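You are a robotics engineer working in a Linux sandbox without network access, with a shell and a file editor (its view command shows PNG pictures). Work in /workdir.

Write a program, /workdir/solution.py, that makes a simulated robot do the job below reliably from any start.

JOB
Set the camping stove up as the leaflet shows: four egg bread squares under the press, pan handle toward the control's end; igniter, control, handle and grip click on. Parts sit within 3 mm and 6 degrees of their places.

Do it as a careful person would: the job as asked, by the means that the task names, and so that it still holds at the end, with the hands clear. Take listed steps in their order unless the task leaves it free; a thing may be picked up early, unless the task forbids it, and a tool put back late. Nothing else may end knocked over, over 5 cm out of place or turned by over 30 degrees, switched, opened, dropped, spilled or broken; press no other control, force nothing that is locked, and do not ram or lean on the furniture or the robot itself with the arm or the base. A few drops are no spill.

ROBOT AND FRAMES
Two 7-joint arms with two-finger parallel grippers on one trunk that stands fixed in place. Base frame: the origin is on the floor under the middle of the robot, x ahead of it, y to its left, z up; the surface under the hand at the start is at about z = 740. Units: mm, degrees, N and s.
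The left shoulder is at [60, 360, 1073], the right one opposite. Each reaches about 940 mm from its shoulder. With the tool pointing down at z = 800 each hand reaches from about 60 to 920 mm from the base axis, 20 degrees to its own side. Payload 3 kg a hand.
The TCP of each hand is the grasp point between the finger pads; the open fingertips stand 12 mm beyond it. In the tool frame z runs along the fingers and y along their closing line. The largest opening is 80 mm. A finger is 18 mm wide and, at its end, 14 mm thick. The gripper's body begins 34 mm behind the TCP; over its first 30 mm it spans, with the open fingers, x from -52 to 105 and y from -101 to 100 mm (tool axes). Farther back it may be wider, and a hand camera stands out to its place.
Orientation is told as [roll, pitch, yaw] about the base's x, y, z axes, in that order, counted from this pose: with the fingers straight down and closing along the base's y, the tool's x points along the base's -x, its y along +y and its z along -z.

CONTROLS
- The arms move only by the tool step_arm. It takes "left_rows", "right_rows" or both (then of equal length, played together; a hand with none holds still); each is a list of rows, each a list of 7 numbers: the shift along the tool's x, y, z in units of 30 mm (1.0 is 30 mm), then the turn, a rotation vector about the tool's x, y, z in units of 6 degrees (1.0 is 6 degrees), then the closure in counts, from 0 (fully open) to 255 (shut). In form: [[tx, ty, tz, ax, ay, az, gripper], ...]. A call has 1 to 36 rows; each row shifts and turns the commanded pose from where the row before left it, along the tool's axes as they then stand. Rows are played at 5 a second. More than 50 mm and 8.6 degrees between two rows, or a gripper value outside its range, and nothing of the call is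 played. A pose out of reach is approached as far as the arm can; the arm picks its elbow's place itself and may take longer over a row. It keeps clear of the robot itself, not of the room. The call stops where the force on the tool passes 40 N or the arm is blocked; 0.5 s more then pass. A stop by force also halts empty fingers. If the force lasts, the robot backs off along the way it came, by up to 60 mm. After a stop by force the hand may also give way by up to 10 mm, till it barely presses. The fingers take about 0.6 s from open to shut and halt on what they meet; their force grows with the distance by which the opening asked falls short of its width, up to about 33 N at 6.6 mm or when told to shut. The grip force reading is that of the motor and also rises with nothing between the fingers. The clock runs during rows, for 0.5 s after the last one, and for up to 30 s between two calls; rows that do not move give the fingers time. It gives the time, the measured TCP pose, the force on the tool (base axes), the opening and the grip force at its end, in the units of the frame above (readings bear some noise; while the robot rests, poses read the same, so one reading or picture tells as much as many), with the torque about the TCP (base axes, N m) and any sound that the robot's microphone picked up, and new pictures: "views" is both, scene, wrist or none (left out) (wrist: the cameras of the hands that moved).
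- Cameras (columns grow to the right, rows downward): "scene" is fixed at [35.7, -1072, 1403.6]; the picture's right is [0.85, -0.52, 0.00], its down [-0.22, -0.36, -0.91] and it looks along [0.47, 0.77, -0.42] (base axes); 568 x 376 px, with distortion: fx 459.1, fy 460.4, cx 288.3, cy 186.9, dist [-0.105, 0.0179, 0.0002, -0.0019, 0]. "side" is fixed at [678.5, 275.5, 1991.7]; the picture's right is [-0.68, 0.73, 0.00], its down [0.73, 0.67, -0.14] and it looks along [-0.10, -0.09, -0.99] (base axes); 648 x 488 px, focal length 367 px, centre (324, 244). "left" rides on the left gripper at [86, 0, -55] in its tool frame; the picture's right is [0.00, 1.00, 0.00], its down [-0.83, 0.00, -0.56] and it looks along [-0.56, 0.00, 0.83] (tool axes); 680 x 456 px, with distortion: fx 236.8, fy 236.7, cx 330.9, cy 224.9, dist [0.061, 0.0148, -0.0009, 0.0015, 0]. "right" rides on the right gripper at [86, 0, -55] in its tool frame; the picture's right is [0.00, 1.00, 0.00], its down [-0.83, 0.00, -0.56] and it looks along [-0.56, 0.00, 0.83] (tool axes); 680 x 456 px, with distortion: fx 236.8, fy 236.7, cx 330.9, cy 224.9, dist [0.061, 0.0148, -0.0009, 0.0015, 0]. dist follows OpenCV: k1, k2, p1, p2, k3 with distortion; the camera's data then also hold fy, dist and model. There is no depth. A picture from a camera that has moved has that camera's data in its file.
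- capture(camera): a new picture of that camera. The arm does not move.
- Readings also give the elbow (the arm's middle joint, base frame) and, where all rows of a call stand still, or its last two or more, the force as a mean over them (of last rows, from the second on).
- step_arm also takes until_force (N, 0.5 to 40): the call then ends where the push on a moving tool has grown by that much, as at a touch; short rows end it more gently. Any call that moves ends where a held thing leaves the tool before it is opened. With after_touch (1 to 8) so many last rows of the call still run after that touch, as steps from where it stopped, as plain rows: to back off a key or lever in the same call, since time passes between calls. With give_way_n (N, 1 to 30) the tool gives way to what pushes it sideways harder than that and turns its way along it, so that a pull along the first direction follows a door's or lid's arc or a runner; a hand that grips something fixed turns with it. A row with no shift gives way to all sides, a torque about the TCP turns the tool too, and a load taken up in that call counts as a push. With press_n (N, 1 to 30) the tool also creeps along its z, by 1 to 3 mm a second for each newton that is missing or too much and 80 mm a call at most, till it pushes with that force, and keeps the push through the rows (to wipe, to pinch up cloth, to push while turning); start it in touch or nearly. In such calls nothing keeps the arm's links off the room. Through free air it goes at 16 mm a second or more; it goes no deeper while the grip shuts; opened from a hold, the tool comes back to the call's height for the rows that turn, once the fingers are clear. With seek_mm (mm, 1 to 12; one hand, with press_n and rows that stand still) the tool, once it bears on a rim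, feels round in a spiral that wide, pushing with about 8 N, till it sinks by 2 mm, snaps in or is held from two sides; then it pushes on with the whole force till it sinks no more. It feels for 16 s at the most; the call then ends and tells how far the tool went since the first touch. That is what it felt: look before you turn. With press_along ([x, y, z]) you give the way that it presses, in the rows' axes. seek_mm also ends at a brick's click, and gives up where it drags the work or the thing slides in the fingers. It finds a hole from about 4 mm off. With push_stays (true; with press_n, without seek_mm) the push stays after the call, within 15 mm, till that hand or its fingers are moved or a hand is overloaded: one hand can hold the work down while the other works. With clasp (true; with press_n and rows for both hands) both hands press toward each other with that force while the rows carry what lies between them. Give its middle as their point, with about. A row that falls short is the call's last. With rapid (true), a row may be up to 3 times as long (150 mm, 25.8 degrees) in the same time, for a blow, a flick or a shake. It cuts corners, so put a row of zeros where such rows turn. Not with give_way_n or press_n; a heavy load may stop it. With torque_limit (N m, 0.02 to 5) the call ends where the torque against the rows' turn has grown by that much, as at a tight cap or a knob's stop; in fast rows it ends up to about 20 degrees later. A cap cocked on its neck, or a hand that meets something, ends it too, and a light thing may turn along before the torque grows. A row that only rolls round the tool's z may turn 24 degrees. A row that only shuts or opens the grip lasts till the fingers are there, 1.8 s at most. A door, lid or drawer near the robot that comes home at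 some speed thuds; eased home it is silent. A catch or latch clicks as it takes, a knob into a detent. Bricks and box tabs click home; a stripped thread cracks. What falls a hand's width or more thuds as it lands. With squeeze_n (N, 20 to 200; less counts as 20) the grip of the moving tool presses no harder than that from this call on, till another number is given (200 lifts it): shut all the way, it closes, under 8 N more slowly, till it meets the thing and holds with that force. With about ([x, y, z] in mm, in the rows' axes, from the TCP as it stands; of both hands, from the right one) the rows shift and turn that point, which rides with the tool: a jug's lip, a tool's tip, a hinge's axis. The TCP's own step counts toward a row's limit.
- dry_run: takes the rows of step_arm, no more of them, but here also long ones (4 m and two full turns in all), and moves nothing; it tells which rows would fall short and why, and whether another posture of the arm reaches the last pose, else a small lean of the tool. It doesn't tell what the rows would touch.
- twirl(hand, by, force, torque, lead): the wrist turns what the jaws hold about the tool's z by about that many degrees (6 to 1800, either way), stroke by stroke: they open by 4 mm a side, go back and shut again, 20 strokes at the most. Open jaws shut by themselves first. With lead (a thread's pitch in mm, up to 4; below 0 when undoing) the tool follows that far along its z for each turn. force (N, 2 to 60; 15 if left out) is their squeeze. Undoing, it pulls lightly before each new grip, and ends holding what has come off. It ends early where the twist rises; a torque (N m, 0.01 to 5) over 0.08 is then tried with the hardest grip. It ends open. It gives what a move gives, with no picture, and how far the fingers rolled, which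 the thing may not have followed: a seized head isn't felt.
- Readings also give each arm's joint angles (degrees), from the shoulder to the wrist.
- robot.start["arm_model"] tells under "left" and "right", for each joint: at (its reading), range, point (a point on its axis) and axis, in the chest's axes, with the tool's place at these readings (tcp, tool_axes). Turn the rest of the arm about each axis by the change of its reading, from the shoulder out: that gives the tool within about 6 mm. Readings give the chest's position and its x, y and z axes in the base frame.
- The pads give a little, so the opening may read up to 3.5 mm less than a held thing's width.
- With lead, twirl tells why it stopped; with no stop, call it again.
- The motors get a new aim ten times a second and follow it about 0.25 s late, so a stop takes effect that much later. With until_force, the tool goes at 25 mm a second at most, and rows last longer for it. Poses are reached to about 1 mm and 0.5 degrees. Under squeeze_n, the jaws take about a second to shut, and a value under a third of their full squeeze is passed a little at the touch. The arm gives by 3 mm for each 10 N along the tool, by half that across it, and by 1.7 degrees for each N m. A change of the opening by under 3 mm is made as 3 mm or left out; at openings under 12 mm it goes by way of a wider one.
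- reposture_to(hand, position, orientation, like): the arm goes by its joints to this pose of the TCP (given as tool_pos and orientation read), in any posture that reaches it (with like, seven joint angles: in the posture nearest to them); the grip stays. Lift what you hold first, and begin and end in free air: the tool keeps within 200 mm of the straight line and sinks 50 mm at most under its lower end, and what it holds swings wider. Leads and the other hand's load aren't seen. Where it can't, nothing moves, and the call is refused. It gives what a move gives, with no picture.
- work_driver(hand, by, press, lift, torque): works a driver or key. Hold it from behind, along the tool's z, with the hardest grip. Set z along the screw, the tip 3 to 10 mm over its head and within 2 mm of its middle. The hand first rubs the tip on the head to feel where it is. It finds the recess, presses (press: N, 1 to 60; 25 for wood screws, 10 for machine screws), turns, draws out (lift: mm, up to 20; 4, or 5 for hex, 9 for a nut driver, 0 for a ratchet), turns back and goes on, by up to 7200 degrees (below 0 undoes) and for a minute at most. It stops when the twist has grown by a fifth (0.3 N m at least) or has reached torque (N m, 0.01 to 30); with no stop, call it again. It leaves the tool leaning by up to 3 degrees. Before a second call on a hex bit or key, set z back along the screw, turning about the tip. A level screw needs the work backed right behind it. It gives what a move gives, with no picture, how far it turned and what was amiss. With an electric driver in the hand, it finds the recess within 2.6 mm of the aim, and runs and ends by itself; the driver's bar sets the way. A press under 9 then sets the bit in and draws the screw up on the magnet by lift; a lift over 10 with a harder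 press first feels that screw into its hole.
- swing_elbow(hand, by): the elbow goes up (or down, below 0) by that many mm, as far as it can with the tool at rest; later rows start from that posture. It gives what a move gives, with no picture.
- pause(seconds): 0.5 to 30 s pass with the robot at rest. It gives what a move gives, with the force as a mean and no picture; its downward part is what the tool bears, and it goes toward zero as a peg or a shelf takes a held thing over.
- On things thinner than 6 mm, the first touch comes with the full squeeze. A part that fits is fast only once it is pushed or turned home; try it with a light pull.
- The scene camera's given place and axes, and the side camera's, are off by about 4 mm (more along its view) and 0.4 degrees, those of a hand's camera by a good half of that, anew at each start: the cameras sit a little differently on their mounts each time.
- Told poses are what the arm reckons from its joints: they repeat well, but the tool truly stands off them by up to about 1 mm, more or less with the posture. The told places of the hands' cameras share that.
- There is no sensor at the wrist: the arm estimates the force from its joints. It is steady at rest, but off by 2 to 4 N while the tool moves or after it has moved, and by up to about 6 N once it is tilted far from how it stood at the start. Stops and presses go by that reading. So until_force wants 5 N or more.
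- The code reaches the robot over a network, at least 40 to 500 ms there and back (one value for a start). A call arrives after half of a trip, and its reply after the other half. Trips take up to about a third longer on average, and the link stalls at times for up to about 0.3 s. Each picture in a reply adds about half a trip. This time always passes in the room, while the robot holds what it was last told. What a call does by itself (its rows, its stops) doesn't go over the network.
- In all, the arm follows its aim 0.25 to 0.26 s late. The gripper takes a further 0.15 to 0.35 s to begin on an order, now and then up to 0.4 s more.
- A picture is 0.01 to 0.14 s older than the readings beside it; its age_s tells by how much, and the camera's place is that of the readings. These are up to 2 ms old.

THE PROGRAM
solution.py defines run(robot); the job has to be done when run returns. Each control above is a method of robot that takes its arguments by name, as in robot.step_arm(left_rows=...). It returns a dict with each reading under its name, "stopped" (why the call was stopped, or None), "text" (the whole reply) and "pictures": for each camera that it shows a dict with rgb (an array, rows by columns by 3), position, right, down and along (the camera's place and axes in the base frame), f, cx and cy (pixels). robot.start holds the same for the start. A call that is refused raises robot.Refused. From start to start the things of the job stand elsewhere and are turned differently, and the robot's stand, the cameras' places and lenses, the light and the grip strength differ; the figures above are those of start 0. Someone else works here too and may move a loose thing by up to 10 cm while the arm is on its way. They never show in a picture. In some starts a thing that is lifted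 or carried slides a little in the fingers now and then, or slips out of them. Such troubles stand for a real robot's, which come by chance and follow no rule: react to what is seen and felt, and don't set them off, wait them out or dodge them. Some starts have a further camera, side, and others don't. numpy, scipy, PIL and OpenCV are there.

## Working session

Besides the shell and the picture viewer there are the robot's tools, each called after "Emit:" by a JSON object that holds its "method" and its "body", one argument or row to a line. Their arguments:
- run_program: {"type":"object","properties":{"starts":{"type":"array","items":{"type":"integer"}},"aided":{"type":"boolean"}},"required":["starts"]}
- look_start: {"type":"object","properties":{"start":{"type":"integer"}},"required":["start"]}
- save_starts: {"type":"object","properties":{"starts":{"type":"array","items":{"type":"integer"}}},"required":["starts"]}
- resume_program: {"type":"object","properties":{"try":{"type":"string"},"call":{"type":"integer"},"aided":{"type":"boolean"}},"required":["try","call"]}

Start 0 reads:
t: 0.0
left_tool_pos: [669.4, 202.8, 1042.7]
left_orientation: [0.0, -0.1, 0.0]
left_force: [0.0, 0.0, 0.0]
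left_wrist_torque: [0.0, 0.0, 0.0]
left_finger_gap: 79.9
left_grasp_force: 0.1
left_joint angles: [9.3, 15.4, 5.7, 102.5, -1.7, 62.1, 15.6]
left_elbow: [220.0, 326.0, 1355.8]
right_tool_pos: [508.7, -213.8, 1020.1]
right_orientation: [0.0, 0.1, 0.0]
right_force: [0.0, 0.0, 0.0]
right_wrist_torque: [0.0, 0.0, 0.0]
right_finger_gap: 79.9
right_grasp_force: 0.1
right_joint angles: [12.2, -9.3, 5.7, 137.2, 1.1, 52.2, 17.1]
right_elbow: [86.9, -346.2, 1398.0]
chest position: [0.0, -0.1, 1073.1]
chest axes: [[1.0, 0.0, 0.0], [0.0, 1.0, 0.0], [0.0, 0.0, 1.0]]
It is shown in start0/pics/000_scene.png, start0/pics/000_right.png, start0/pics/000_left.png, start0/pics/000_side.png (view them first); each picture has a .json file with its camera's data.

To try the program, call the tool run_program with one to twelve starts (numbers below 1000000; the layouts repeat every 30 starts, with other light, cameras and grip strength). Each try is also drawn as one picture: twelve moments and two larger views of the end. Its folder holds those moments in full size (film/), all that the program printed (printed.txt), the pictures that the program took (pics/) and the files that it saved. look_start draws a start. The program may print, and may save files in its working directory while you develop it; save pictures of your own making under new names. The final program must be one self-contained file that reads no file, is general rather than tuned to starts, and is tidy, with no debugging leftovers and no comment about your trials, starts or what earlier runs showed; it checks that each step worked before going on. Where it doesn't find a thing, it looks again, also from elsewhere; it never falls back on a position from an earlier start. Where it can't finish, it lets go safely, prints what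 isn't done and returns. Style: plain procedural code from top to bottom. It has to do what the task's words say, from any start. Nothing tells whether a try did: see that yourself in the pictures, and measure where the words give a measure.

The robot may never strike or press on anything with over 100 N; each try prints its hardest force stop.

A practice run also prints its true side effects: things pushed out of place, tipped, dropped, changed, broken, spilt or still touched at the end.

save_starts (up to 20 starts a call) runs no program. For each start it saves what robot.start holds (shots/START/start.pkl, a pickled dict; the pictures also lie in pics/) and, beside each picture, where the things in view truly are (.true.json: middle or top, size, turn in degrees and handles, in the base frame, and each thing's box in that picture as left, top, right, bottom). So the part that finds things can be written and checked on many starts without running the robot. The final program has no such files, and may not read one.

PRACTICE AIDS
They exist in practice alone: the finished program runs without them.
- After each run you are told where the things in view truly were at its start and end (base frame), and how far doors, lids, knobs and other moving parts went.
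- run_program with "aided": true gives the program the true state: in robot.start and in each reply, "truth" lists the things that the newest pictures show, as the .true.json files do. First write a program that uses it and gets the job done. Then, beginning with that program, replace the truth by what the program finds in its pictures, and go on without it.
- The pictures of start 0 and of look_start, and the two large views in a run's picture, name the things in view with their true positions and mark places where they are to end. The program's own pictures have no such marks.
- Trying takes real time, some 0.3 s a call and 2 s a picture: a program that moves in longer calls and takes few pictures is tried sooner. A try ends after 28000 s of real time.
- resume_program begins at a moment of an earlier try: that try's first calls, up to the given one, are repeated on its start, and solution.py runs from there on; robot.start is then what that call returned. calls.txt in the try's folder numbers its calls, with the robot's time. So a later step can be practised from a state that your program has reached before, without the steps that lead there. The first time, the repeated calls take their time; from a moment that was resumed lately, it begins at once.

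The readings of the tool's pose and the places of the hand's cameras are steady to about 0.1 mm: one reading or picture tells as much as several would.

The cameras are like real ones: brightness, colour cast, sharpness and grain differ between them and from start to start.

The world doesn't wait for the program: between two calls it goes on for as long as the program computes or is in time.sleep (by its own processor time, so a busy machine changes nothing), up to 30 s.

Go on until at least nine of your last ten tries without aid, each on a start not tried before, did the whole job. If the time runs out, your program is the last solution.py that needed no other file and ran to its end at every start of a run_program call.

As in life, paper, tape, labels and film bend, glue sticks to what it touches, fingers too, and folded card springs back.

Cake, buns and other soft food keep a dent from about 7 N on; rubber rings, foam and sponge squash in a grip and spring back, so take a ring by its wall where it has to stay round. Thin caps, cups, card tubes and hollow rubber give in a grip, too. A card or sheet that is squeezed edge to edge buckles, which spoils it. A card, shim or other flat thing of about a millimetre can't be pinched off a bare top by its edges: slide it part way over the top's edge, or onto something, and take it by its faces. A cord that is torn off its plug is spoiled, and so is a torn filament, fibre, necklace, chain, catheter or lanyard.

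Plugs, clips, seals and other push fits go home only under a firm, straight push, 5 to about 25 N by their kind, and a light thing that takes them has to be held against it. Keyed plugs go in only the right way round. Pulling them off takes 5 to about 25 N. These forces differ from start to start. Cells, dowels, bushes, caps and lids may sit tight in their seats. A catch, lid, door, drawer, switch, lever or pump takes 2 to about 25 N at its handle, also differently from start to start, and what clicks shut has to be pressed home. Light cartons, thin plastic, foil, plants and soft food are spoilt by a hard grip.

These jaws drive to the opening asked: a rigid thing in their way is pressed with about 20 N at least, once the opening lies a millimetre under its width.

```bash
cd /workdir; ls -laR . | head -50; cat start0/pics/*.json; nproc; free -g; python3 --version
```

```text
.:
total 16
drwxr-xr-x  4 agent agent 4096 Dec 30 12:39 .
drwxr-xr-x 22 root  root  4096 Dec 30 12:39 ..
drwxr-xr-x  2 agent agent 4096 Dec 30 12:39 pics
drwxr-xr-x  3 agent agent 4096 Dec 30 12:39 start0

./pics:
total 8
drwxr-xr-x 2 agent agent 4096 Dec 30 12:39 .
drwxr-xr-x 4 agent agent 4096 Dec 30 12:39 ..

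./start0:
total 12
drwxr-xr-x 3 agent agent 4096 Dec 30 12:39 .
drwxr-xr-x 4 agent agent 4096 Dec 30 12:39 ..
drwxr-xr-x 2 agent agent 4096 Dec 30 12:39 pics

./start0/pics:
total 1696
drwxr-xr-x 2 agent agent   4096 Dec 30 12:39 .
drwxr-xr-x 3 agent agent   4096 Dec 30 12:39 ..
-rw-r--r-- 1 agent agent    269 Jan  1  1970 000_left.json
-rw-r--r-- 1 agent agent 457713 Jan  1  1970 000_left.png
-rw-r--r-- 1 agent agent    272 Jan  1  1970 000_right.json
-rw-r--r-- 1 agent agent 421853 Jan  1  1970 000_right.png
-rw-r--r-- 1 agent agent    275 Jan  1  1970 000_scene.json
-rw-r--r-- 1 agent agent 358159 Jan  1  1970 000_scene.png
-rw-r--r-- 1 agent agent    195 Jan  1  1970 000_side.json
-rw-r--r-- 1 agent agent 470352 Jan  1  1970 000_side.png
{"position": [584.6, 203.1, 1097.6], "right": [-0.0002, 1.0, -0.001], "down": [0.8258, 0.0008, 0.564], "along": [0.564, -0.0007, -0.8258], "f": 236.8, "cx": 330.9, "cy": 224.9, "fy": 236.7, "dist": [0.061, 0.0148, -0.0009, 0.0015, 0], "model": "radial", "age_s": 0.041}{"position": [423.3, -213.9, 1075.8], "right": [-0.0007, 1.0, -0.0015], "down": [0.827, 0.0013, 0.5621], "along": [0.5621, -0.0008, -0.8271], "f": 236.8, "cx": 330.9, "cy": 224.9, "fy": 236.7, "dist": [0.061, 0.0148, -0.0009, 0.0015, 0], "model": "radial", "age_s": 0.044}{"position": [35.7, -1072.0, 1403.6], "right": [0.8541, -0.5202, 0.0], "down": [-0.2209, -0.3627, -0.9053], "along": [0.4709, 0.7732, -0.4247], "f": 459.1, "cx": 288.3, "cy": 186.9, "fy": 460.4, "dist": [-0.105, 0.0179, 0.0002, -0.0019, 0], "model": "radial", "age_s": 0.039}{"position": [678.5, 275.5, 1991.7], "right": [-0.6803, 0.7329, 0.0], "down": [0.7262, 0.674, -0.1355], "along": [-0.0993, -0.0922, -0.9908], "f": 366.7, "cx": 324.0, "cy": 244.0, "age_s": 0.037}2
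               total        used        free      shared  buff/cache   available
Mem:               3           0           3           0           0           3
Swap:              0           0           0
Python 3.13.15
```

View /workdir/start0/pics/000_scene.png

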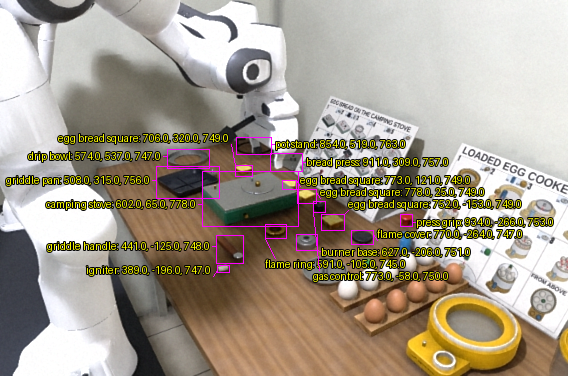

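View /workdir/start0/pics/000_right.png

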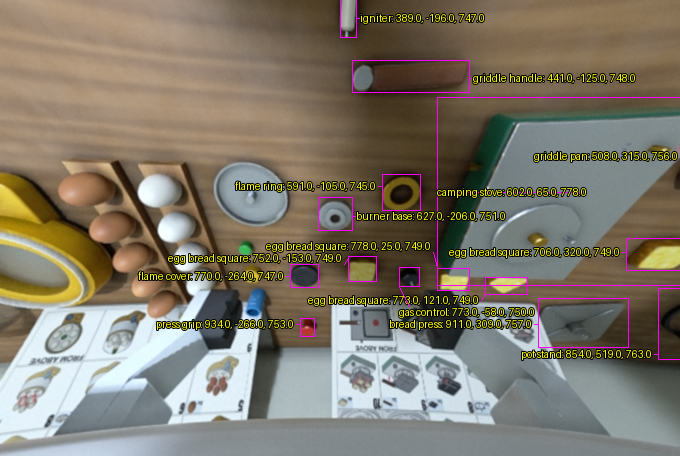

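View /workdir/start0/pics/000_left.png

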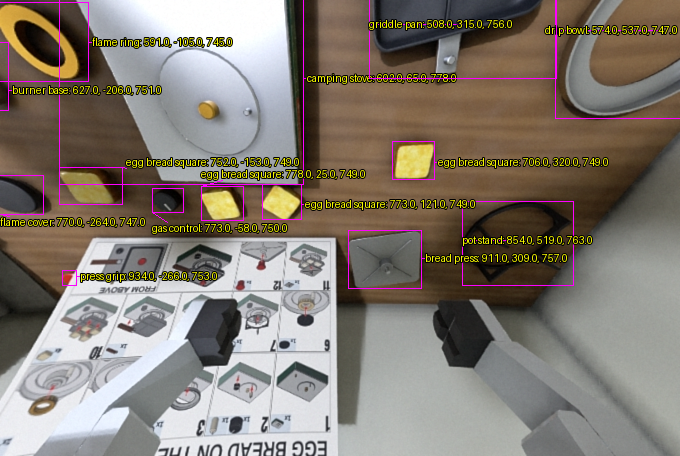

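View /workdir/start0/pics/000_side.png

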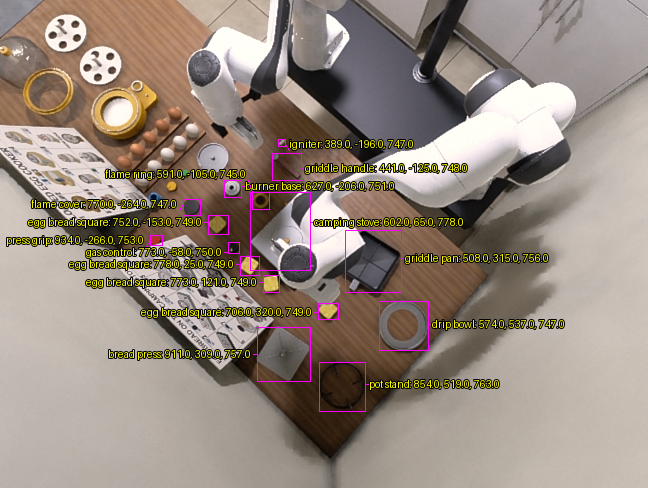

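Emit:
{"method": "save_starts", "body": {
  "starts": [0,1,2,3,4,5,6,7,8,9,10,11,12,13,14,15,16,17,18,19]
}}

```text
shots/0: start.pkl, pics/000_scene.true.json, pics/000_right.true.json, pics/000_left.true.json, pics/000_side.true.json
shots/1: start.pkl, pics/000_scene.true.json, pics/000_right.true.json, pics/000_left.true.json, pics/000_side.true.json
shots/2: start.pkl, pics/000_scene.true.json, pics/000_right.true.json, pics/000_left.true.json, pics/000_side.true.json
shots/3: start.pkl, pics/000_scene.true.json, pics/000_right.true.json, pics/000_left.true.json, pics/000_side.true.json
shots/4: start.pkl, pics/000_scene.true.json, pics/000_right.true.json, pics/000_left.true.json, pics/000_side.true.json
shots/5: start.pkl, pics/000_scene.true.json, pics/000_right.true.json, pics/000_left.true.json, pics/000_side.true.json
shots/6: start.pkl, pics/000_scene.true.json, pics/000_right.true.json, pics/000_left.true.json, pics/000_side.true.json
shots/7: start.pkl, pics/000_scene.true.json, pics/000_right.true.json, pics/000_left.true.json, pics/000_side.true.json
shots/8: start.pkl, pics/000_scene.true.json, pics/000_right.true.json, pics/000_left.true.json, pics/000_side.true.json
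shots/9: start.pkl, pics/000_scene.true.json, pics/000_right.true.json, pics/000_left.true.json, pics/000_side.true.json
shots/10: start.pkl, pics/000_scene.true.json, pics/000_right.true.json, pics/000_left.true.json, pics/000_side.true.json
shots/11: start.pkl, pics/000_scene.true.json, pics/000_right.true.json, pics/000_left.true.json, pics/000_side.true.json
shots/12: start.pkl, pics/000_scene.true.json, pics/000_right.true.json, pics/000_left.true.json, pics/000_side.true.json
shots/13: start.pkl, pics/000_scene.true.json, pics/000_right.true.json, pics/000_left.true.json, pics/000_side.true.json
shots/14: start.pkl, pics/000_scene.true.json, pics/000_right.true.json, pics/000_left.true.json, pics/000_side.true.json
shots/15: start.pkl, pics/000_scene.true.json, pics/000_right.true.json, pics/000_left.true.json, pics/000_side.true.json
shots/16: start.pkl, pics/000_scene.true.json, pics/000_right.true.json, pics/000_left.true.json, pics/000_side.true.json
shots/17: start.pkl, pics/000_scene.true.json, pics/000_right.true.json, pics/000_left.true.json, pics/000_side.true.json
shots/18: start.pkl, pics/000_scene.true.json, pics/000_right.true.json, pics/000_left.true.json, pics/000_side.true.json
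shots/19: start.pkl, pics/000_scene.true.json, pics/000_right.true.json, pics/000_left.true.json, pics/000_side.true.json
```

```bash
cd /workdir; ls shots shots/0 shots/0/*; cat shots/0/pics/*scene.true.json; pip list 2>/dev/null
```

```text
shots/0/start.pkl

shots:
0
1
10
11
12
13
14
15
16
17
18
19
2
3
4
5
6
7
8
9

shots/0:
pics
start.pkl

shots/0/pics:
000_left.json
000_left.png
000_left.true.json
000_right.json
000_right.png
000_right.true.json
000_scene.json
000_scene.png
000_scene.true.json
000_side.json
000_side.png
000_side.true.json
{"time_s": 0.0, "things": [{"name": "camping stove", "centre": [602.0, 65.0, 778.0], "size": [240.0, 194.0, 76.0], "yaw": 179.0, "tilt": 0, "foot_top_z": [740.0, 816.0], "box": [202, 171, 298, 226]}, {"name": "drip bowl", "centre": [574.0, 537.0, 747.0], "size": [160.0, 160.0, 15.0], "yaw": -92.0, "tilt": 0, "foot_top_z": [740.0, 755.0], "box": [167, 149, 209, 168]}, {"name": "burner base", "centre": [627.0, -206.0, 751.0], "size": [54.0, 54.0, 23.0], "yaw": 85.0, "tilt": 0, "foot_top_z": [740.0, 763.0], "box": [296, 234, 317, 250]}, {"name": "flame ring", "centre": [591.0, -105.0, 745.0], "size": [56.0, 56.0, 11.0], "yaw": -22.0, "tilt": 0, "foot_top_z": [740.0, 751.0], "box": [265, 224, 286, 238]}, {"name": "flame cover", "centre": [770.0, -264.0, 747.0], "size": [56.0, 56.0, 14.0], "yaw": 65.0, "tilt": 0, "foot_top_z": [740.0, 754.0], "box": [351, 230, 373, 244]}, {"name": "pot stand", "centre": [854.0, 519.0, 763.0], "size": [147.0, 147.0, 47.0], "yaw": -160.0, "tilt": 0, "foot_top_z": [740.0, 787.0], "box": [236, 137, 271, 154]}, {"name": "griddle pan", "centre": [508.0, 315.0, 756.0], "size": [193.0, 160.0, 33.0], "yaw": 10.0, "tilt": 0, "foot_top_z": [740.0, 773.0], "box": [156, 166, 219, 198]}, {"name": "egg bread square",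 "centre": [706.0, 320.0, 749.0], "size": [49.0, 49.0, 18.0], "yaw": -178.0, "tilt": 0, "foot_top_z": [740.0, 758.0], "box": [235, 165, 252, 176]}, {"name": "egg bread square", "centre": [773.0, 121.0, 749.0], "size": [49.0, 49.0, 18.0], "yaw": -127.0, "tilt": 0, "foot_top_z": [740.0, 758.0], "box": [282, 180, 296, 189]}, {"name": "egg bread square", "centre": [778.0, 25.0, 749.0], "size": [49.0, 49.0, 18.0], "yaw": -80.0, "tilt": 0, "foot_top_z": [740.0, 758.0], "box": [297, 189, 316, 203]}, {"name": "egg bread square", "centre": [752.0, -153.0, 749.0], "size": [49.0, 49.0, 18.0], "yaw": -91.0, "tilt": 0, "foot_top_z": [740.0, 758.0], "box": [321, 214, 344, 230]}, {"name": "bread press", "centre": [911.0, 309.0, 757.0], "size": [132.0, 132.0, 34.0], "yaw": -170.0, "tilt": 0, "foot_top_z": [740.0, 774.0], "box": [270, 153, 302, 171]}, {"name": "igniter", "centre": [389.0, -196.0, 747.0], "size": [14.0, 14.0, 24.0], "yaw": -2.0, "tilt": 90, "foot_top_z": [740.0, 754.0], "box": [217, 265, 229, 272]}, {"name": "gas control", "centre": [773.0, -58.0, 750.0], "size": [34.0, 34.0, 20.0], "yaw": -67.0, "tilt": 0, "foot_top_z": [740.0, 760.0], "box": [313, 201, 325, 212]}, {"name": "griddle handle", "centre": [441.0, -125.0, 748.0], "size": [127.0, 24.0, 17.0], "yaw": 91.0, "tilt": 0, "foot_top_z": [740.0, 757.0], "box": [216, 235, 243, 263]}, {"name": "press grip", "centre": [934.0, -266.0, 753.0], "size": [34.0, 34.0, 26.0], "yaw": -136.0, "tilt": 0, "foot_top_z": [740.0, 766.0], "box": [400, 214, 412, 226]}]}
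```

```bash
cd /workdir; cat > show_truth.py <<'E'
import json,sys,glob
for s in sys.argv[1:]:
    things={}
    for f in glob.glob(f'shots/{s}/pics/*.true.json'):
        for t in json.load(open(f))['things']:
            things[(t['name'],tuple(t['centre']))]=t
    print('--- start',s)
    for k,t in things.items():
        print('  ',t['name'],t['centre'],t['size'],t['yaw'],t['tilt'],t['foot_top_z'], {k:v for k,v in t.items() if k not in ('name','centre','size','yaw','tilt','foot_top_z','box')} or '')
E
python3 show_truth.py 1 2 3 4; python3 -c "
import pickle
d=pickle.load(open('shots/0/start.pkl','rb'))
for k,v in d.items():
    if k!='pictures': print(k,repr(v))
for k,v in d['pictures'].items(): print(k,{a:(b if a!='rgb' else b.shape) for a,b in v.items()})
"; python3 -c "import cv2,scipy,numpy;print(cv2.__version__,scipy.__version__,numpy.__version__)"; which gcc g++ cc; python3 -c "help('modules')" 2>/dev/null | tail -80
```

```text
--- start 1
   camping stove [641.0, -40.0, 778.0] [240.0, 194.0, 76.0] -90.0 0 [740.0, 816.0] 
   drip bowl [463.0, 401.0, 747.0] [160.0, 160.0, 15.0] 14.0 0 [740.0, 755.0] 
   burner base [546.0, -285.0, 751.0] [54.0, 54.0, 23.0] -77.0 0 [740.0, 763.0] 
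   flame ring [390.0, -220.0, 745.0] [56.0, 56.0, 11.0] -130.0 0 [740.0, 751.0] 
   flame cover [786.0, -394.0, 747.0] [56.0, 56.0, 14.0] 81.0 0 [740.0, 754.0] 
   pot stand [894.0, 412.0, 763.0] [147.0, 147.0, 47.0] -130.0 0 [740.0, 787.0] 
   griddle pan [618.0, 193.0, 756.0] [193.0, 160.0, 33.0] 4.0 0 [740.0, 773.0] 
   egg bread square [787.0, 62.0, 749.0] [49.0, 49.0, 18.0] -87.0 0 [740.0, 758.0] 
   egg bread square [790.0, -33.0, 749.0] [49.0, 49.0, 18.0] 45.0 0 [740.0, 758.0] 
   egg bread square [632.0, -304.0, 749.0] [49.0, 49.0, 18.0] -89.0 0 [740.0, 758.0] 
   egg bread square [713.0, -289.0, 749.0] [49.0, 49.0, 18.0] -84.0 0 [740.0, 758.0] 
   bread press [823.0, 204.0, 757.0] [132.0, 132.0, 34.0] -91.0 0 [740.0, 774.0] 
   igniter [450.0, -25.0, 747.0] [14.0, 14.0, 24.0] -151.0 90 [740.0, 754.0] 
   gas control [407.0, -119.0, 750.0] [34.0, 34.0, 20.0] 45.0 0 [740.0, 760.0] 
   griddle handle [666.0, -201.0, 748.0] [127.0, 24.0, 17.0] 7.0 0 [740.0, 757.0] 
   press grip [712.0, -387.0, 753.0] [34.0, 34.0, 26.0] 111.0 0 [740.0, 766.0] 
--- start 2
   camping stove [628.0, 64.0, 778.0] [240.0, 194.0, 76.0] -97.0 0 [740.0, 816.0] 
   drip bowl [497.0, 525.0, 747.0] [160.0, 160.0, 15.0] 179.0 0 [740.0, 755.0] 
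   burner base [472.0, -188.0, 751.0] [54.0, 54.0, 23.0] -107.0 0 [740.0, 763.0] 
   flame ring [711.0, -296.0, 745.0] [56.0, 56.0, 11.0] -79.0 0 [740.0, 751.0] 
   flame cover [722.0, -201.0, 747.0] [56.0, 56.0, 14.0] -95.0 0 [740.0, 754.0] 
   pot stand [858.0, 495.0, 763.0] [147.0, 147.0, 47.0] -99.0 0 [740.0, 787.0] 
   griddle pan [577.0, 318.0, 756.0] [193.0, 160.0, 33.0] -177.0 0 [740.0, 773.0] 
   egg bread square [806.0, 148.0, 749.0] [49.0, 49.0, 18.0] -83.0 0 [740.0, 758.0] 
   egg bread square [805.0, -67.0, 749.0] [49.0, 49.0, 18.0] 74.0 0 [740.0, 758.0] 
   egg bread square [794.0, 55.0, 749.0] [49.0, 49.0, 18.0] -88.0 0 [740.0, 758.0] 
   egg bread square [606.0, -179.0, 749.0] [49.0, 49.0, 18.0] 13.0 0 [740.0, 758.0] 
   bread press [817.0, 313.0, 757.0] [132.0, 132.0, 34.0] -85.0 0 [740.0, 774.0] 
   igniter [741.0, -114.0, 747.0] [14.0, 14.0, 24.0] 61.0 90 [740.0, 754.0] 
   gas control [933.0, -282.0, 750.0] [34.0, 34.0, 20.0] -36.0 0 [740.0, 760.0] 
   griddle handle [438.0, 117.0, 748.0] [127.0, 24.0, 17.0] 89.0 0 [740.0, 757.0] 
   press grip [791.0, -233.0, 753.0] [34.0, 34.0, 26.0] 93.0 0 [740.0, 766.0] 
--- start 3
   camping stove [652.0, 58.0, 778.0] [240.0, 194.0, 76.0] -90.0 0 [740.0, 816.0] 
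   drip bowl [635.0, 526.0, 747.0] [160.0, 160.0, 15.0] -99.0 0 [740.0, 755.0] 
   burner base [552.0, -148.0, 751.0] [54.0, 54.0, 23.0] -51.0 0 [740.0, 763.0] 
   flame ring [451.0, -23.0, 745.0] [56.0, 56.0, 11.0] -36.0 0 [740.0, 751.0] 
   flame cover [761.0, -190.0, 747.0] [56.0, 56.0, 14.0] -98.0 0 [740.0, 754.0] 
   pot stand [839.0, 508.0, 763.0] [147.0, 147.0, 47.0] -90.0 0 [740.0, 787.0] 
   griddle pan [565.0, 311.0, 756.0] [193.0, 160.0, 33.0] 168.0 0 [740.0, 773.0] 
   egg bread square [802.0, 175.0, 749.0] [49.0, 49.0, 18.0] -84.0 0 [740.0, 758.0] 
   egg bread square [795.0, 94.0, 749.0] [49.0, 49.0, 18.0] -83.0 0 [740.0, 758.0] 
   egg bread square [802.0, 19.0, 749.0] [49.0, 49.0, 18.0] -87.0 0 [740.0, 758.0] 
   egg bread square [800.0, -113.0, 749.0] [49.0, 49.0, 18.0] -99.0 0 [740.0, 758.0] 
   bread press [792.0, 320.0, 757.0] [132.0, 132.0, 34.0] 75.0 0 [740.0, 774.0] 
   igniter [450.0, -232.0, 747.0] [14.0, 14.0, 24.0] 119.0 90 [740.0, 754.0] 
   gas control [786.0, -309.0, 750.0] [34.0, 34.0, 20.0] 123.0 0 [740.0, 760.0] 
   griddle handle [696.0, -241.0, 748.0] [127.0, 24.0, 17.0] 93.0 0 [740.0, 757.0] 
   press grip [892.0, -299.0, 753.0] [34.0, 34.0, 26.0] -9.0 0 [740.0, 766.0] 
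--- start 4
   camping stove [606.0, 56.0, 778.0] [240.0, 194.0, 76.0] -97.0 0 [740.0, 816.0] 
   drip bowl [615.0, 510.0, 747.0] [160.0, 160.0, 15.0] 74.0 0 [740.0, 755.0] 
   burner base [707.0, -199.0, 751.0] [54.0, 54.0, 23.0] 67.0 0 [740.0, 763.0] 
   flame ring [538.0, -198.0, 745.0] [56.0, 56.0, 11.0] -11.0 0 [740.0, 751.0] 
   flame cover [935.0, -267.0, 747.0] [56.0, 56.0, 14.0] 68.0 0 [740.0, 754.0] 
   pot stand [910.0, 535.0, 763.0] [147.0, 147.0, 47.0] 29.0 0 [740.0, 787.0] 
   griddle pan [636.0, 295.0, 756.0] [193.0, 160.0, 33.0] 0.0 0 [740.0, 773.0] 
   egg bread square [789.0, 182.0, 749.0] [49.0, 49.0, 18.0] 25.0 0 [740.0, 758.0] 
   egg bread square [785.0, 103.0, 749.0] [49.0, 49.0, 18.0] -88.0 0 [740.0, 758.0] 
   egg bread square [803.0, 17.0, 749.0] [49.0, 49.0, 18.0] -79.0 0 [740.0, 758.0] 
   egg bread square [773.0, -55.0, 749.0] [49.0, 49.0, 18.0] -79.0 0 [740.0, 758.0] 
   bread press [847.0, 332.0, 757.0] [132.0, 132.0, 34.0] 74.0 0 [740.0, 774.0] 
   igniter [801.0, -240.0, 747.0] [14.0, 14.0, 24.0] 137.0 90 [740.0, 754.0] 
   gas control [696.0, -296.0, 750.0] [34.0, 34.0, 20.0] -117.0 0 [740.0, 760.0] 
   griddle handle [547.0, -121.0, 748.0] [127.0, 24.0, 17.0] -12.0 0 [740.0, 757.0] 
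   press grip [804.0, -165.0, 753.0] [34.0, 34.0, 26.0] -126.0 0 [740.0, 766.0] 
stopped None
text 't: 0.0\nleft_tool_pos: [669.4, 202.8, 1042.7]\nleft_orientation: [0.0, -0.1, 0.0]\nleft_force: [0.0, 0.0, 0.0]\nleft_wrist_torque: [0.0, 0.0, 0.0]\nleft_finger_gap: 79.9\nleft_grasp_force: 0.1\nleft_joint angles: [9.3, 15.4, 5.7, 102.5, -1.7, 62.1, 15.6]\nleft_elbow: [220.0, 326.0, 1355.8]\nright_tool_pos: [508.7, -213.8, 1020.1]\nright_orientation: [0.0, 0.1, 0.0]\nright_force: [0.0, 0.0, 0.0]\nright_wrist_torque: [0.0, 0.0, 0.0]\nright_finger_gap: 79.9\nright_grasp_force: 0.1\nright_joint angles: [12.2, -9.3, 5.7, 137.2, 1.1, 52.2, 17.1]\nright_elbow: [86.9, -346.2, 1398.0]\nchest position: [0.0, -0.1, 1073.1]\nchest axes: [[1.0, 0.0, 0.0], [0.0, 1.0, 0.0], [0.0, 0.0, 1.0]]'
t 0.0
left_tool_pos [669.4, 202.8, 1042.7]
left_orientation [0.0, -0.1, 0.0]
left_force [0.0, 0.0, 0.0]
left_wrist_torque [0.0, 0.0, 0.0]
left_finger_gap 79.9
left_grasp_force 0.1
left_joint angles [9.3, 15.4, 5.7, 102.5, -1.7, 62.1, 15.6]
left_elbow [220.0, 326.0, 1355.8]
right_tool_pos [508.7, -213.8, 1020.1]
right_orientation [0.0, 0.1, 0.0]
right_force [0.0, 0.0, 0.0]
right_wrist_torque [0.0, 0.0, 0.0]
right_finger_gap 79.9
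right_grasp_force 0.1
right_joint angles [12.2, -9.3, 5.7, 137.2, 1.1, 52.2, 17.1]
right_elbow [86.9, -346.2, 1398.0]
chest position [0.0, -0.1, 1073.1]
chest axes [[1.0, 0.0, 0.0], [0.0, 1.0, 0.0], [0.0, 0.0, 1.0]]
arm_model {'left': {'at': [9.29, 15.41, 5.68, 102.51, -1.7, 62.11, 15.55], 'range': [[-164.0, 164.0], [-99.0, 99.0], [-164.0, 164.0], [6.0, 174.0], [-164.0, 164.0], [-33.0, 179.0], [-209.0, 119.0]], 'point': [[60.0, 360.0, 0.0], [60.0, 360.0, 0.0], [142.9, 346.5, 304.6], [219.7, 325.6, 282.8], [584.5, 226.6, 176.4], [584.5, 226.6, 176.4], [669.4, 202.9, 69.5]], 'axis': [[0.0, 0.0, -1.0], [0.1614, 0.9869, 0.0], [-0.2622, 0.0429, -0.9641], [0.2547, 0.9667, -0.0263], [-0.8519, 0.2372, 0.4669], [0.2682, 0.9634, -0.0001], [-0.001, 0.0003, 1.0]], 'slides': [False, False, False, False, False, False, False], 'tcp': [669.5, 202.9, -30.5], 'tool_axes': [[-1.0, 0.0001, -0.001], [0.0001, 1.0, -0.0003], [0.001, -0.0003, -1.0]]}, 'right': {'at': [12.24, -9.32, 5.7, 137.18, 1.14, 52.19, 17.14], 'range': [[-164.0, 164.0], [-99.0, 99.0], [-164.0, 164.0], [6.0, 174.0], [-164.0, 164.0], [-33.0, 179.0], [-209.0, 119.0]], 'point': [[60.0, -360.0, 0.0], [60.0, -360.0, 0.0], [10.0, -370.9, 311.8], [87.4, -345.7, 325.1], [424.9, -239.8, 154.4], [424.9, -239.8, 154.4], [508.8, -213.9, 47.2]], 'axis': [[0.0, 0.0, 1.0], [-0.212, 0.9773, 0.0], [-0.1583, -0.0343, 0.9868], [-0.3067, 0.9517, -0.0161], [0.7541, 0.2327, -0.6142], [-0.2951, 0.9555, -0.0003], [-0.0013, -0.0008, -1.0]], 'slides': [False, False, False, False, False, False, False], 'tcp': [508.7, -214.0, -52.8], 'tool_axes': [[-1.0, -0.0004, 0.0013], [-0.0004, 1.0, -0.0008], [-0.0013, -0.0008, -1.0]]}}
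scene {'position': array([   35.7, -1072. ,  1403.6]), 'right': array([ 0.8541, -0.5202,  0.    ]), 'down': array([-0.2209, -0.3627, -0.9053]), 'along': array([ 0.4709,  0.7732, -0.4247]), 'f': 459.1, 'cx': 288.3, 'cy': 186.9, 'fy': 460.4, 'dist': array([-0.105 ,  0.0179,  0.0002, -0.0019,  0.    ]), 'model': 'radial', 'age_s': 0.039, 'rgb': (376, 568, 3)}
right {'position': array([ 423.3, -213.9, 1075.8]), 'right': array([-7.0e-04,  1.0e+00, -1.5e-03]), 'down': array([0.827 , 0.0013, 0.5621]), 'along': array([ 5.621e-01, -8.000e-04, -8.271e-01]), 'f': 236.8, 'cx': 330.9, 'cy': 224.9, 'fy': 236.7, 'dist': array([ 0.061 ,  0.0148, -0.0009,  0.0015,  0.    ]), 'model': 'radial', 'age_s': 0.044, 'rgb': (456, 680, 3)}
left {'position': array([ 584.6,  203.1, 1097.6]), 'right': array([-2.e-04,  1.e+00, -1.e-03]), 'down': array([8.258e-01, 8.000e-04, 5.640e-01]), 'along': array([ 5.640e-01, -7.000e-04, -8.258e-01]), 'f': 236.8, 'cx': 330.9, 'cy': 224.9, 'fy': 236.7, 'dist': array([ 0.061 ,  0.0148, -0.0009,  0.0015,  0.    ]), 'model': 'radial', 'age_s': 0.041, 'rgb': (456, 680, 3)}
side {'position': array([ 678.5,  275.5, 1991.7]), 'right': array([-0.6803,  0.7329,  0.    ]), 'down': array([ 0.7262,  0.674 , -0.1355]), 'along': array([-0.0993, -0.0922, -0.9908]), 'f': 366.7, 'cx': 324.0, 'cy': 244.0, 'age_s': 0.037, 'rgb': (488, 648, 3)}
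4.12.0 1.16.1 2.3.5
__hello__           _struct             fsspec              sched
__phello__          _suggestions        ftplib              scipy
_abc                _symtable           functools           secrets
_aix_support        _sysconfig          gc                  select
_android_support    _sysconfigdata__linux_x86_64-linux-gnu genericpath         selectors
_apple_support      _testbuffer         getopt              shelve
_ast                _testcapi           getpass             shlex
_asyncio            _testclinic         gettext             show_truth
_bisect             _testclinic_limited glfw                shutil
_blake2             _testexternalinspection glob                signal
_bz2                _testimportmultiple graphlib            site
_codecs             _testinternalcapi   grp                 smtplib
_codecs_cn          _testlimitedcapi    gzip                socket
_codecs_hk          _testmultiphase     hashlib             socketserver
_codecs_iso2022     _testsinglephase    heapq               sqlite3
_codecs_jp          _thread             hmac                sre_compile
_codecs_kr          _threading_local    html                sre_constants
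_codecs_tw          _tokenize           http                sre_parse
_collections        _tracemalloc        idlelib             ssl
_collections_abc    _typing             imaplib             stat
_colorize           _uuid               importlib           statistics
_compat_pickle      _warnings           importlib_resources string
_compression        _weakref            inspect             stringprep
_contextvars        _weakrefset         io                  struct
_csv                _xxtestfuzz         ipaddress           subprocess
_ctypes             _zoneinfo           itertools           symtable
_ctypes_test        abc                 json                sys
_curses             absl                keyword             sysconfig
_curses_panel       antigravity         linecache           syslog
_datetime           argparse            locale              tabnanny
_dbm                array               logging             tarfile
_decimal            ast                 lzma                tempfile
_elementtree        asyncio             mailbox             termios
_functools          atexit              marshal             test
_gdbm               base64              math                textwrap
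_hashlib            bdb                 mimetypes           this
_heapq              binascii            mmap                threading
_imp                bisect              modulefinder        time
_interpchannels     builtins            mujoco              timeit
_interpqueues       bz2                 multiprocessing     tkinter
_interpreters       cProfile            netrc               token
_io                 calendar            ntpath              tokenize
_ios_support        cmath               nturl2path          tomllib
_json               cmd                 numbers             trace
_locale             code                numpy               traceback
_lsprof             codecs              opcode              tracemalloc
_lzma               codeop              operator            tty
_markupbase         collections         optparse            turtle
_md5                colorsys            os                  turtledemo
_multibytecodec     compileall          pathlib             types
_multiprocessing    concurrent          pdb                 typing
_opcode             configparser        pickle              typing_extensions
_opcode_metadata    contextlib          pickletools         unicodedata
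_operator           contextvars         pkgutil             unittest
_osx_support        copy                platform            urllib
_pickle             copyreg             plistlib            uuid
_posixshmem         csv                 poplib              venv
_posixsubprocess    ctypes              posix               warnings
_py_abc             curses              posixpath           wave
_pydatetime         cv2                 pprint              weakref
_pydecimal          dataclasses         profile             webbrowser
_pyio               datetime            pstats              wsgiref
_pylong             dbm                 pty                 xml
_pyrepl             decimal             pwd                 xmlrpc
_queue              difflib             py_compile          xxlimited
_random             dis                 pyclbr              xxlimited_35
_sha1               doctest             pydoc               xxsubtype
_sha2               email               pydoc_data          zipapp
_sha3               encodings           pyexpat             zipfile
_signal             ensurepip           queue               zipimport
_sitebuiltins       enum                quopri              zipp
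_socket             errno               random              zlib
_sqlite3            etils               re                  zoneinfo
_sre                faulthandler        readline            
_ssl                fcntl               reprlib             
_stat               filecmp             resource            

Enter any module name to get more help.  Or, type "modules spam" to search
for modules whose name or summary contain the string "spam".
which: no gcc in (/usr/local/sbin:/usr/local/bin:/usr/sbin:/usr/bin:/sbin:/bin)
which: no g++ in (/usr/local/sbin:/usr/local/bin:/usr/sbin:/usr/bin:/sbin:/bin)
which: no cc in (/usr/local/sbin:/usr/local/bin:/usr/sbin:/usr/bin:/sbin:/bin)
```

```bash
cd /workdir; mkdir -p tmp; python3 -c "
import pickle,cv2,numpy as np
ims=[]
for s in range(20):
    d=pickle.load(open(f'shots/{s}/start.pkl','rb'))
    print(s,d['left_tool_pos'],d['right_tool_pos'],d['left_orientation'],d['right_orientation'],d['chest position'],{k:(v['rgb'].shape,round(v['f'])) for k,v in d['pictures'].items()}, d['pictures']['scene']['position'], d['pictures'].get('side',{}).get('position'), d['pictures']['left'].get('dist'))
    ims.append(cv2.resize(d['pictures']['scene']['rgb'],(480,320)))
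im=np.vstack([np.hstack(ims[i*4:i*4+4]) for i in range(5)])
cv2.imwrite('tmp/a.png',im[:,:,::-1])
d=pickle.load(open(f'shots/0/start.pkl','rb'))
cv2.imwrite('tmp/b.png',cv2.resize(d['pictures']['left']['rgb'][::-1,::-1,::-1],None,fx=2.5,fy=2.5,interpolation=cv2.INTER_CUBIC))
"
```

```text
0 [669.4, 202.8, 1042.7] [508.7, -213.8, 1020.1] [0.0, -0.1, 0.0] [0.0, 0.1, 0.0] [0.0, -0.1, 1073.1] {'scene': ((376, 568, 3), 459), 'right': ((456, 680, 3), 237), 'left': ((456, 680, 3), 237), 'side': ((488, 648, 3), 367)} [   35.7 -1072.   1403.6] [ 678.5  275.5 1991.7] [ 0.061   0.0148 -0.0009  0.0015  0.    ]
1 [406.7, 55.6, 1082.9] [475.9, -325.0, 1027.9] [0.0, 0.1, 0.2] [0.0, 0.0, 0.1] [0.1, -0.0, 1073.1] {'scene': ((376, 568, 3), 459), 'right': ((456, 680, 3), 237), 'left': ((456, 680, 3), 237), 'side': ((488, 648, 3), 670)} [ -144.3 -1532.5  1260.1] [ 219.7   33.2 2249.9] [ 0.061   0.0148 -0.0009  0.0015  0.    ]
2 [558.0, 238.3, 1036.4] [634.2, -264.6, 1006.1] [0.0, 0.1, 0.1] [0.0, 0.0, 0.0] [0.1, -0.1, 1072.9] {'scene': ((376, 568, 3), 455), 'right': ((456, 680, 3), 237), 'left': ((456, 680, 3), 237), 'side': ((488, 648, 3), 566)} [ 456.6 -835.1 1098.1] [ 881.1  157.6 1919.9] [ 0.061   0.0148 -0.0009  0.0015  0.    ]
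3 [644.3, 240.1, 1026.0] [619.6, -300.6, 1074.9] [-0.1, 0.0, 0.0] [0.0, 0.0, 0.1] [-0.1, -0.1, 1073.0] {'scene': ((376, 568, 3), 394), 'right': ((456, 680, 3), 237), 'left': ((456, 680, 3), 237), 'side': ((488, 648, 3), 539)} [ 372.9 -864.2 1188.9] [ 334.4   50.4 1961. ] [ 0.061   0.0148 -0.0009  0.0015  0.    ]
4 [511.0, 249.4, 1032.2] [600.5, -290.4, 1015.3] [0.0, 0.0, 0.0] [0.0, 0.0, 0.0] [0.1, 0.2, 1072.9] {'scene': ((376, 568, 3), 459), 'right': ((456, 680, 3), 237), 'left': ((456, 680, 3), 237), 'side': ((488, 648, 3), 393)} [  62.6 -610.7 1317.8] [ 737.4  340.2 1954.4] [ 0.061   0.0148 -0.0009  0.0015  0.    ]
5 [518.0, 252.7, 1059.5] [603.3, -316.2, 1098.9] [0.0, 0.0, 0.1] [0.0, 0.0, 0.0] [-0.1, 0.1, 1073.0] {'scene': ((376, 568, 3), 458), 'right': ((456, 680, 3), 237), 'left': ((456, 680, 3), 237), 'side': ((488, 648, 3), 670)} [  24.8 -600.9 1224.5] [ 213.9  -14.8 2232.9] [ 0.061   0.0148 -0.0009  0.0015  0.    ]
6 [513.7, 219.3, 1021.3] [489.9, -183.5, 1105.4] [0.0, 0.0, 0.0] [0.0, 0.0, 0.0] [-0.0, 0.2, 1073.0] {'scene': ((376, 568, 3), 459), 'right': ((456, 680, 3), 237), 'left': ((456, 680, 3), 237), 'side': ((488, 648, 3), 574)} [  239.5 -1002.7  1275.6] [ 396.2  196.2 1895.9] [ 0.061   0.0148 -0.0009  0.0015  0.    ]
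7 [600.7, 112.6, 1085.1] [477.5, -218.4, 1064.4] [0.0, 0.0, 0.0] [0.0, 0.0, 0.1] [-0.1, 0.1, 1073.1] {'scene': ((376, 568, 3), 459), 'right': ((456, 680, 3), 237), 'left': ((456, 680, 3), 237), 'side': ((488, 648, 3), 670)} [  166.2 -1211.3  1340.1] [ 2.0700e+02 -5.0000e-01  2.2776e+03] [ 0.061   0.0148 -0.0009  0.0015  0.    ]
8 [543.1, 145.2, 1096.7] [587.2, -282.1, 1091.3] [0.0, 0.0, 0.0] [0.1, 0.0, 0.0] [0.1, 0.1, 1073.0] {'scene': ((376, 568, 3), 459), 'right': ((456, 680, 3), 237), 'left': ((456, 680, 3), 237), 'side': ((488, 648, 3), 465)} [ 431.8 -825.  1140.5] [ 762.  -241.4 1859.1] [ 0.061   0.0148 -0.0009  0.0015  0.    ]
9 [531.5, 251.4, 1004.2] [611.3, -223.9, 1085.8] [0.1, -0.1, 0.0] [0.0, 0.0, 0.0] [0.2, 0.1, 1073.0] {'scene': ((376, 568, 3), 459), 'right': ((456, 680, 3), 237), 'left': ((456, 680, 3), 237), 'side': ((488, 648, 3), 525)} [  178.1 -1052.2  1354.9] [ 804.2  175.4 1897.1] [ 0.061   0.0148 -0.0009  0.0015  0.    ]
10 [547.1, 178.0, 1079.2] [617.6, -278.7, 1088.9] [0.0, 0.0, 0.0] [0.0, 0.0, 0.0] [-0.1, -0.0, 1072.9] {'scene': ((376, 568, 3), 459), 'right': ((456, 680, 3), 237), 'left': ((456, 680, 3), 237), 'side': ((488, 648, 3), 670)} [  83.7 -758.  1357.4] [  82.1   62.4 2290.9] [ 0.061   0.0148 -0.0009  0.0015  0.    ]
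11 [484.6, 200.0, 1065.3] [530.2, -228.7, 1059.1] [0.0, 0.0, 0.0] [0.0, 0.0, 0.0] [0.0, -0.1, 1073.2] {'scene': ((376, 568, 3), 431), 'right': ((456, 680, 3), 237), 'left': ((456, 680, 3), 237), 'side': ((488, 648, 3), 654)} [ 359.5 -766.9 1273.2] [ 268.1  248.7 1914. ] [ 0.061   0.0148 -0.0009  0.0015  0.    ]
12 [530.4, 106.8, 1093.8] [443.4, -267.4, 1068.7] [0.1, 0.0, 0.0] [0.0, 0.0, 0.1] [0.1, -0.0, 1073.0] {'scene': ((376, 568, 3), 408), 'right': ((456, 680, 3), 237), 'left': ((456, 680, 3), 237), 'side': ((488, 648, 3), 370)} [ 434.3 -923.2 1216.6] [ 598.   135.9 1942.6] [ 0.061   0.0148 -0.0009  0.0015  0.    ]
13 [491.0, 288.0, 1047.8] [573.5, -193.5, 1079.1] [0.0, 0.0, 0.0] [0.0, 0.0, 0.1] [0.1, -0.1, 1072.9] {'scene': ((376, 568, 3), 433), 'right': ((456, 680, 3), 237), 'left': ((456, 680, 3), 237), 'side': ((488, 648, 3), 571)} [ 183.6 -613.9 1323.8] [ 189.5  193.9 1842.7] [ 0.061   0.0148 -0.0009  0.0015  0.    ]
14 [625.7, 198.2, 1092.6] [463.2, -262.4, 1070.8] [0.0, 0.0, 0.1] [0.0, 0.0, 0.0] [-0.0, 0.1, 1073.2] {'scene': ((376, 568, 3), 459), 'right': ((456, 680, 3), 237), 'left': ((456, 680, 3), 237), 'side': ((488, 648, 3), 670)} [   13.5 -1035.1  1397.8] [ 202.5  327.1 2185.2] [ 0.061   0.0148 -0.0009  0.0015  0.    ]
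15 [678.1, 145.0, 1009.3] [549.3, -310.1, 1113.2] [0.0, 0.0, 0.0] [0.0, -0.1, -0.1] [0.0, 0.0, 1073.0] {'scene': ((376, 568, 3), 410), 'right': ((456, 680, 3), 237), 'left': ((456, 680, 3), 237), 'side': ((488, 648, 3), 458)} [ 474.3 -865.7 1236.2] [ 372.7  -79.9 1889.3] [ 0.061   0.0148 -0.0009  0.0015  0.    ]
16 [473.3, 224.4, 1060.9] [598.6, -357.7, 1042.5] [0.0, 0.0, 0.1] [0.0, 0.1, 0.0] [0.0, -0.1, 1073.0] {'scene': ((376, 568, 3), 459), 'right': ((456, 680, 3), 237), 'left': ((456, 680, 3), 237), 'side': ((488, 648, 3), 569)} [  26.  -599.7 1319.8] [ 373.2  187.2 1883.9] [ 0.061   0.0148 -0.0009  0.0015  0.    ]
17 [508.9, 214.0, 1089.5] [489.3, -265.1, 1040.4] [0.0, 0.0, 0.0] [0.0, 0.1, 0.0] [0.1, 0.0, 1073.0] {'scene': ((376, 568, 3), 459), 'right': ((456, 680, 3), 237), 'left': ((456, 680, 3), 237), 'side': ((488, 648, 3), 551)} [ 284.  -974.1 1454.1] [ 348.1   67.5 1858.8] [ 0.061   0.0148 -0.0009  0.0015  0.    ]
18 [576.3, 140.7, 1113.6] [577.0, -379.1, 1058.0] [0.0, 0.0, 0.0] [0.0, 0.0, 0.0] [-0.0, 0.1, 1073.0] {'scene': ((376, 568, 3), 459), 'right': ((456, 680, 3), 237), 'left': ((456, 680, 3), 237), 'side': ((488, 648, 3), 588)} [-4.0000e-01 -1.0362e+03  1.3815e+03] [ 186.2 -216.5 2188.5] [ 0.061   0.0148 -0.0009  0.0015  0.    ]
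19 [581.9, 162.7, 1019.3] [604.2, -344.8, 1100.3] [0.0, 0.0, 0.0] [0.0, -0.1, 0.0] [0.2, -0.0, 1072.9] {'scene': ((376, 568, 3), 436), 'right': ((456, 680, 3), 237), 'left': ((456, 680, 3), 237), 'side': ((488, 648, 3), 670)} [ 220.8 -731.1 1224.7] [ 117.9   40.5 2186.1] [ 0.061   0.0148 -0.0009  0.0015  0.    ]
```

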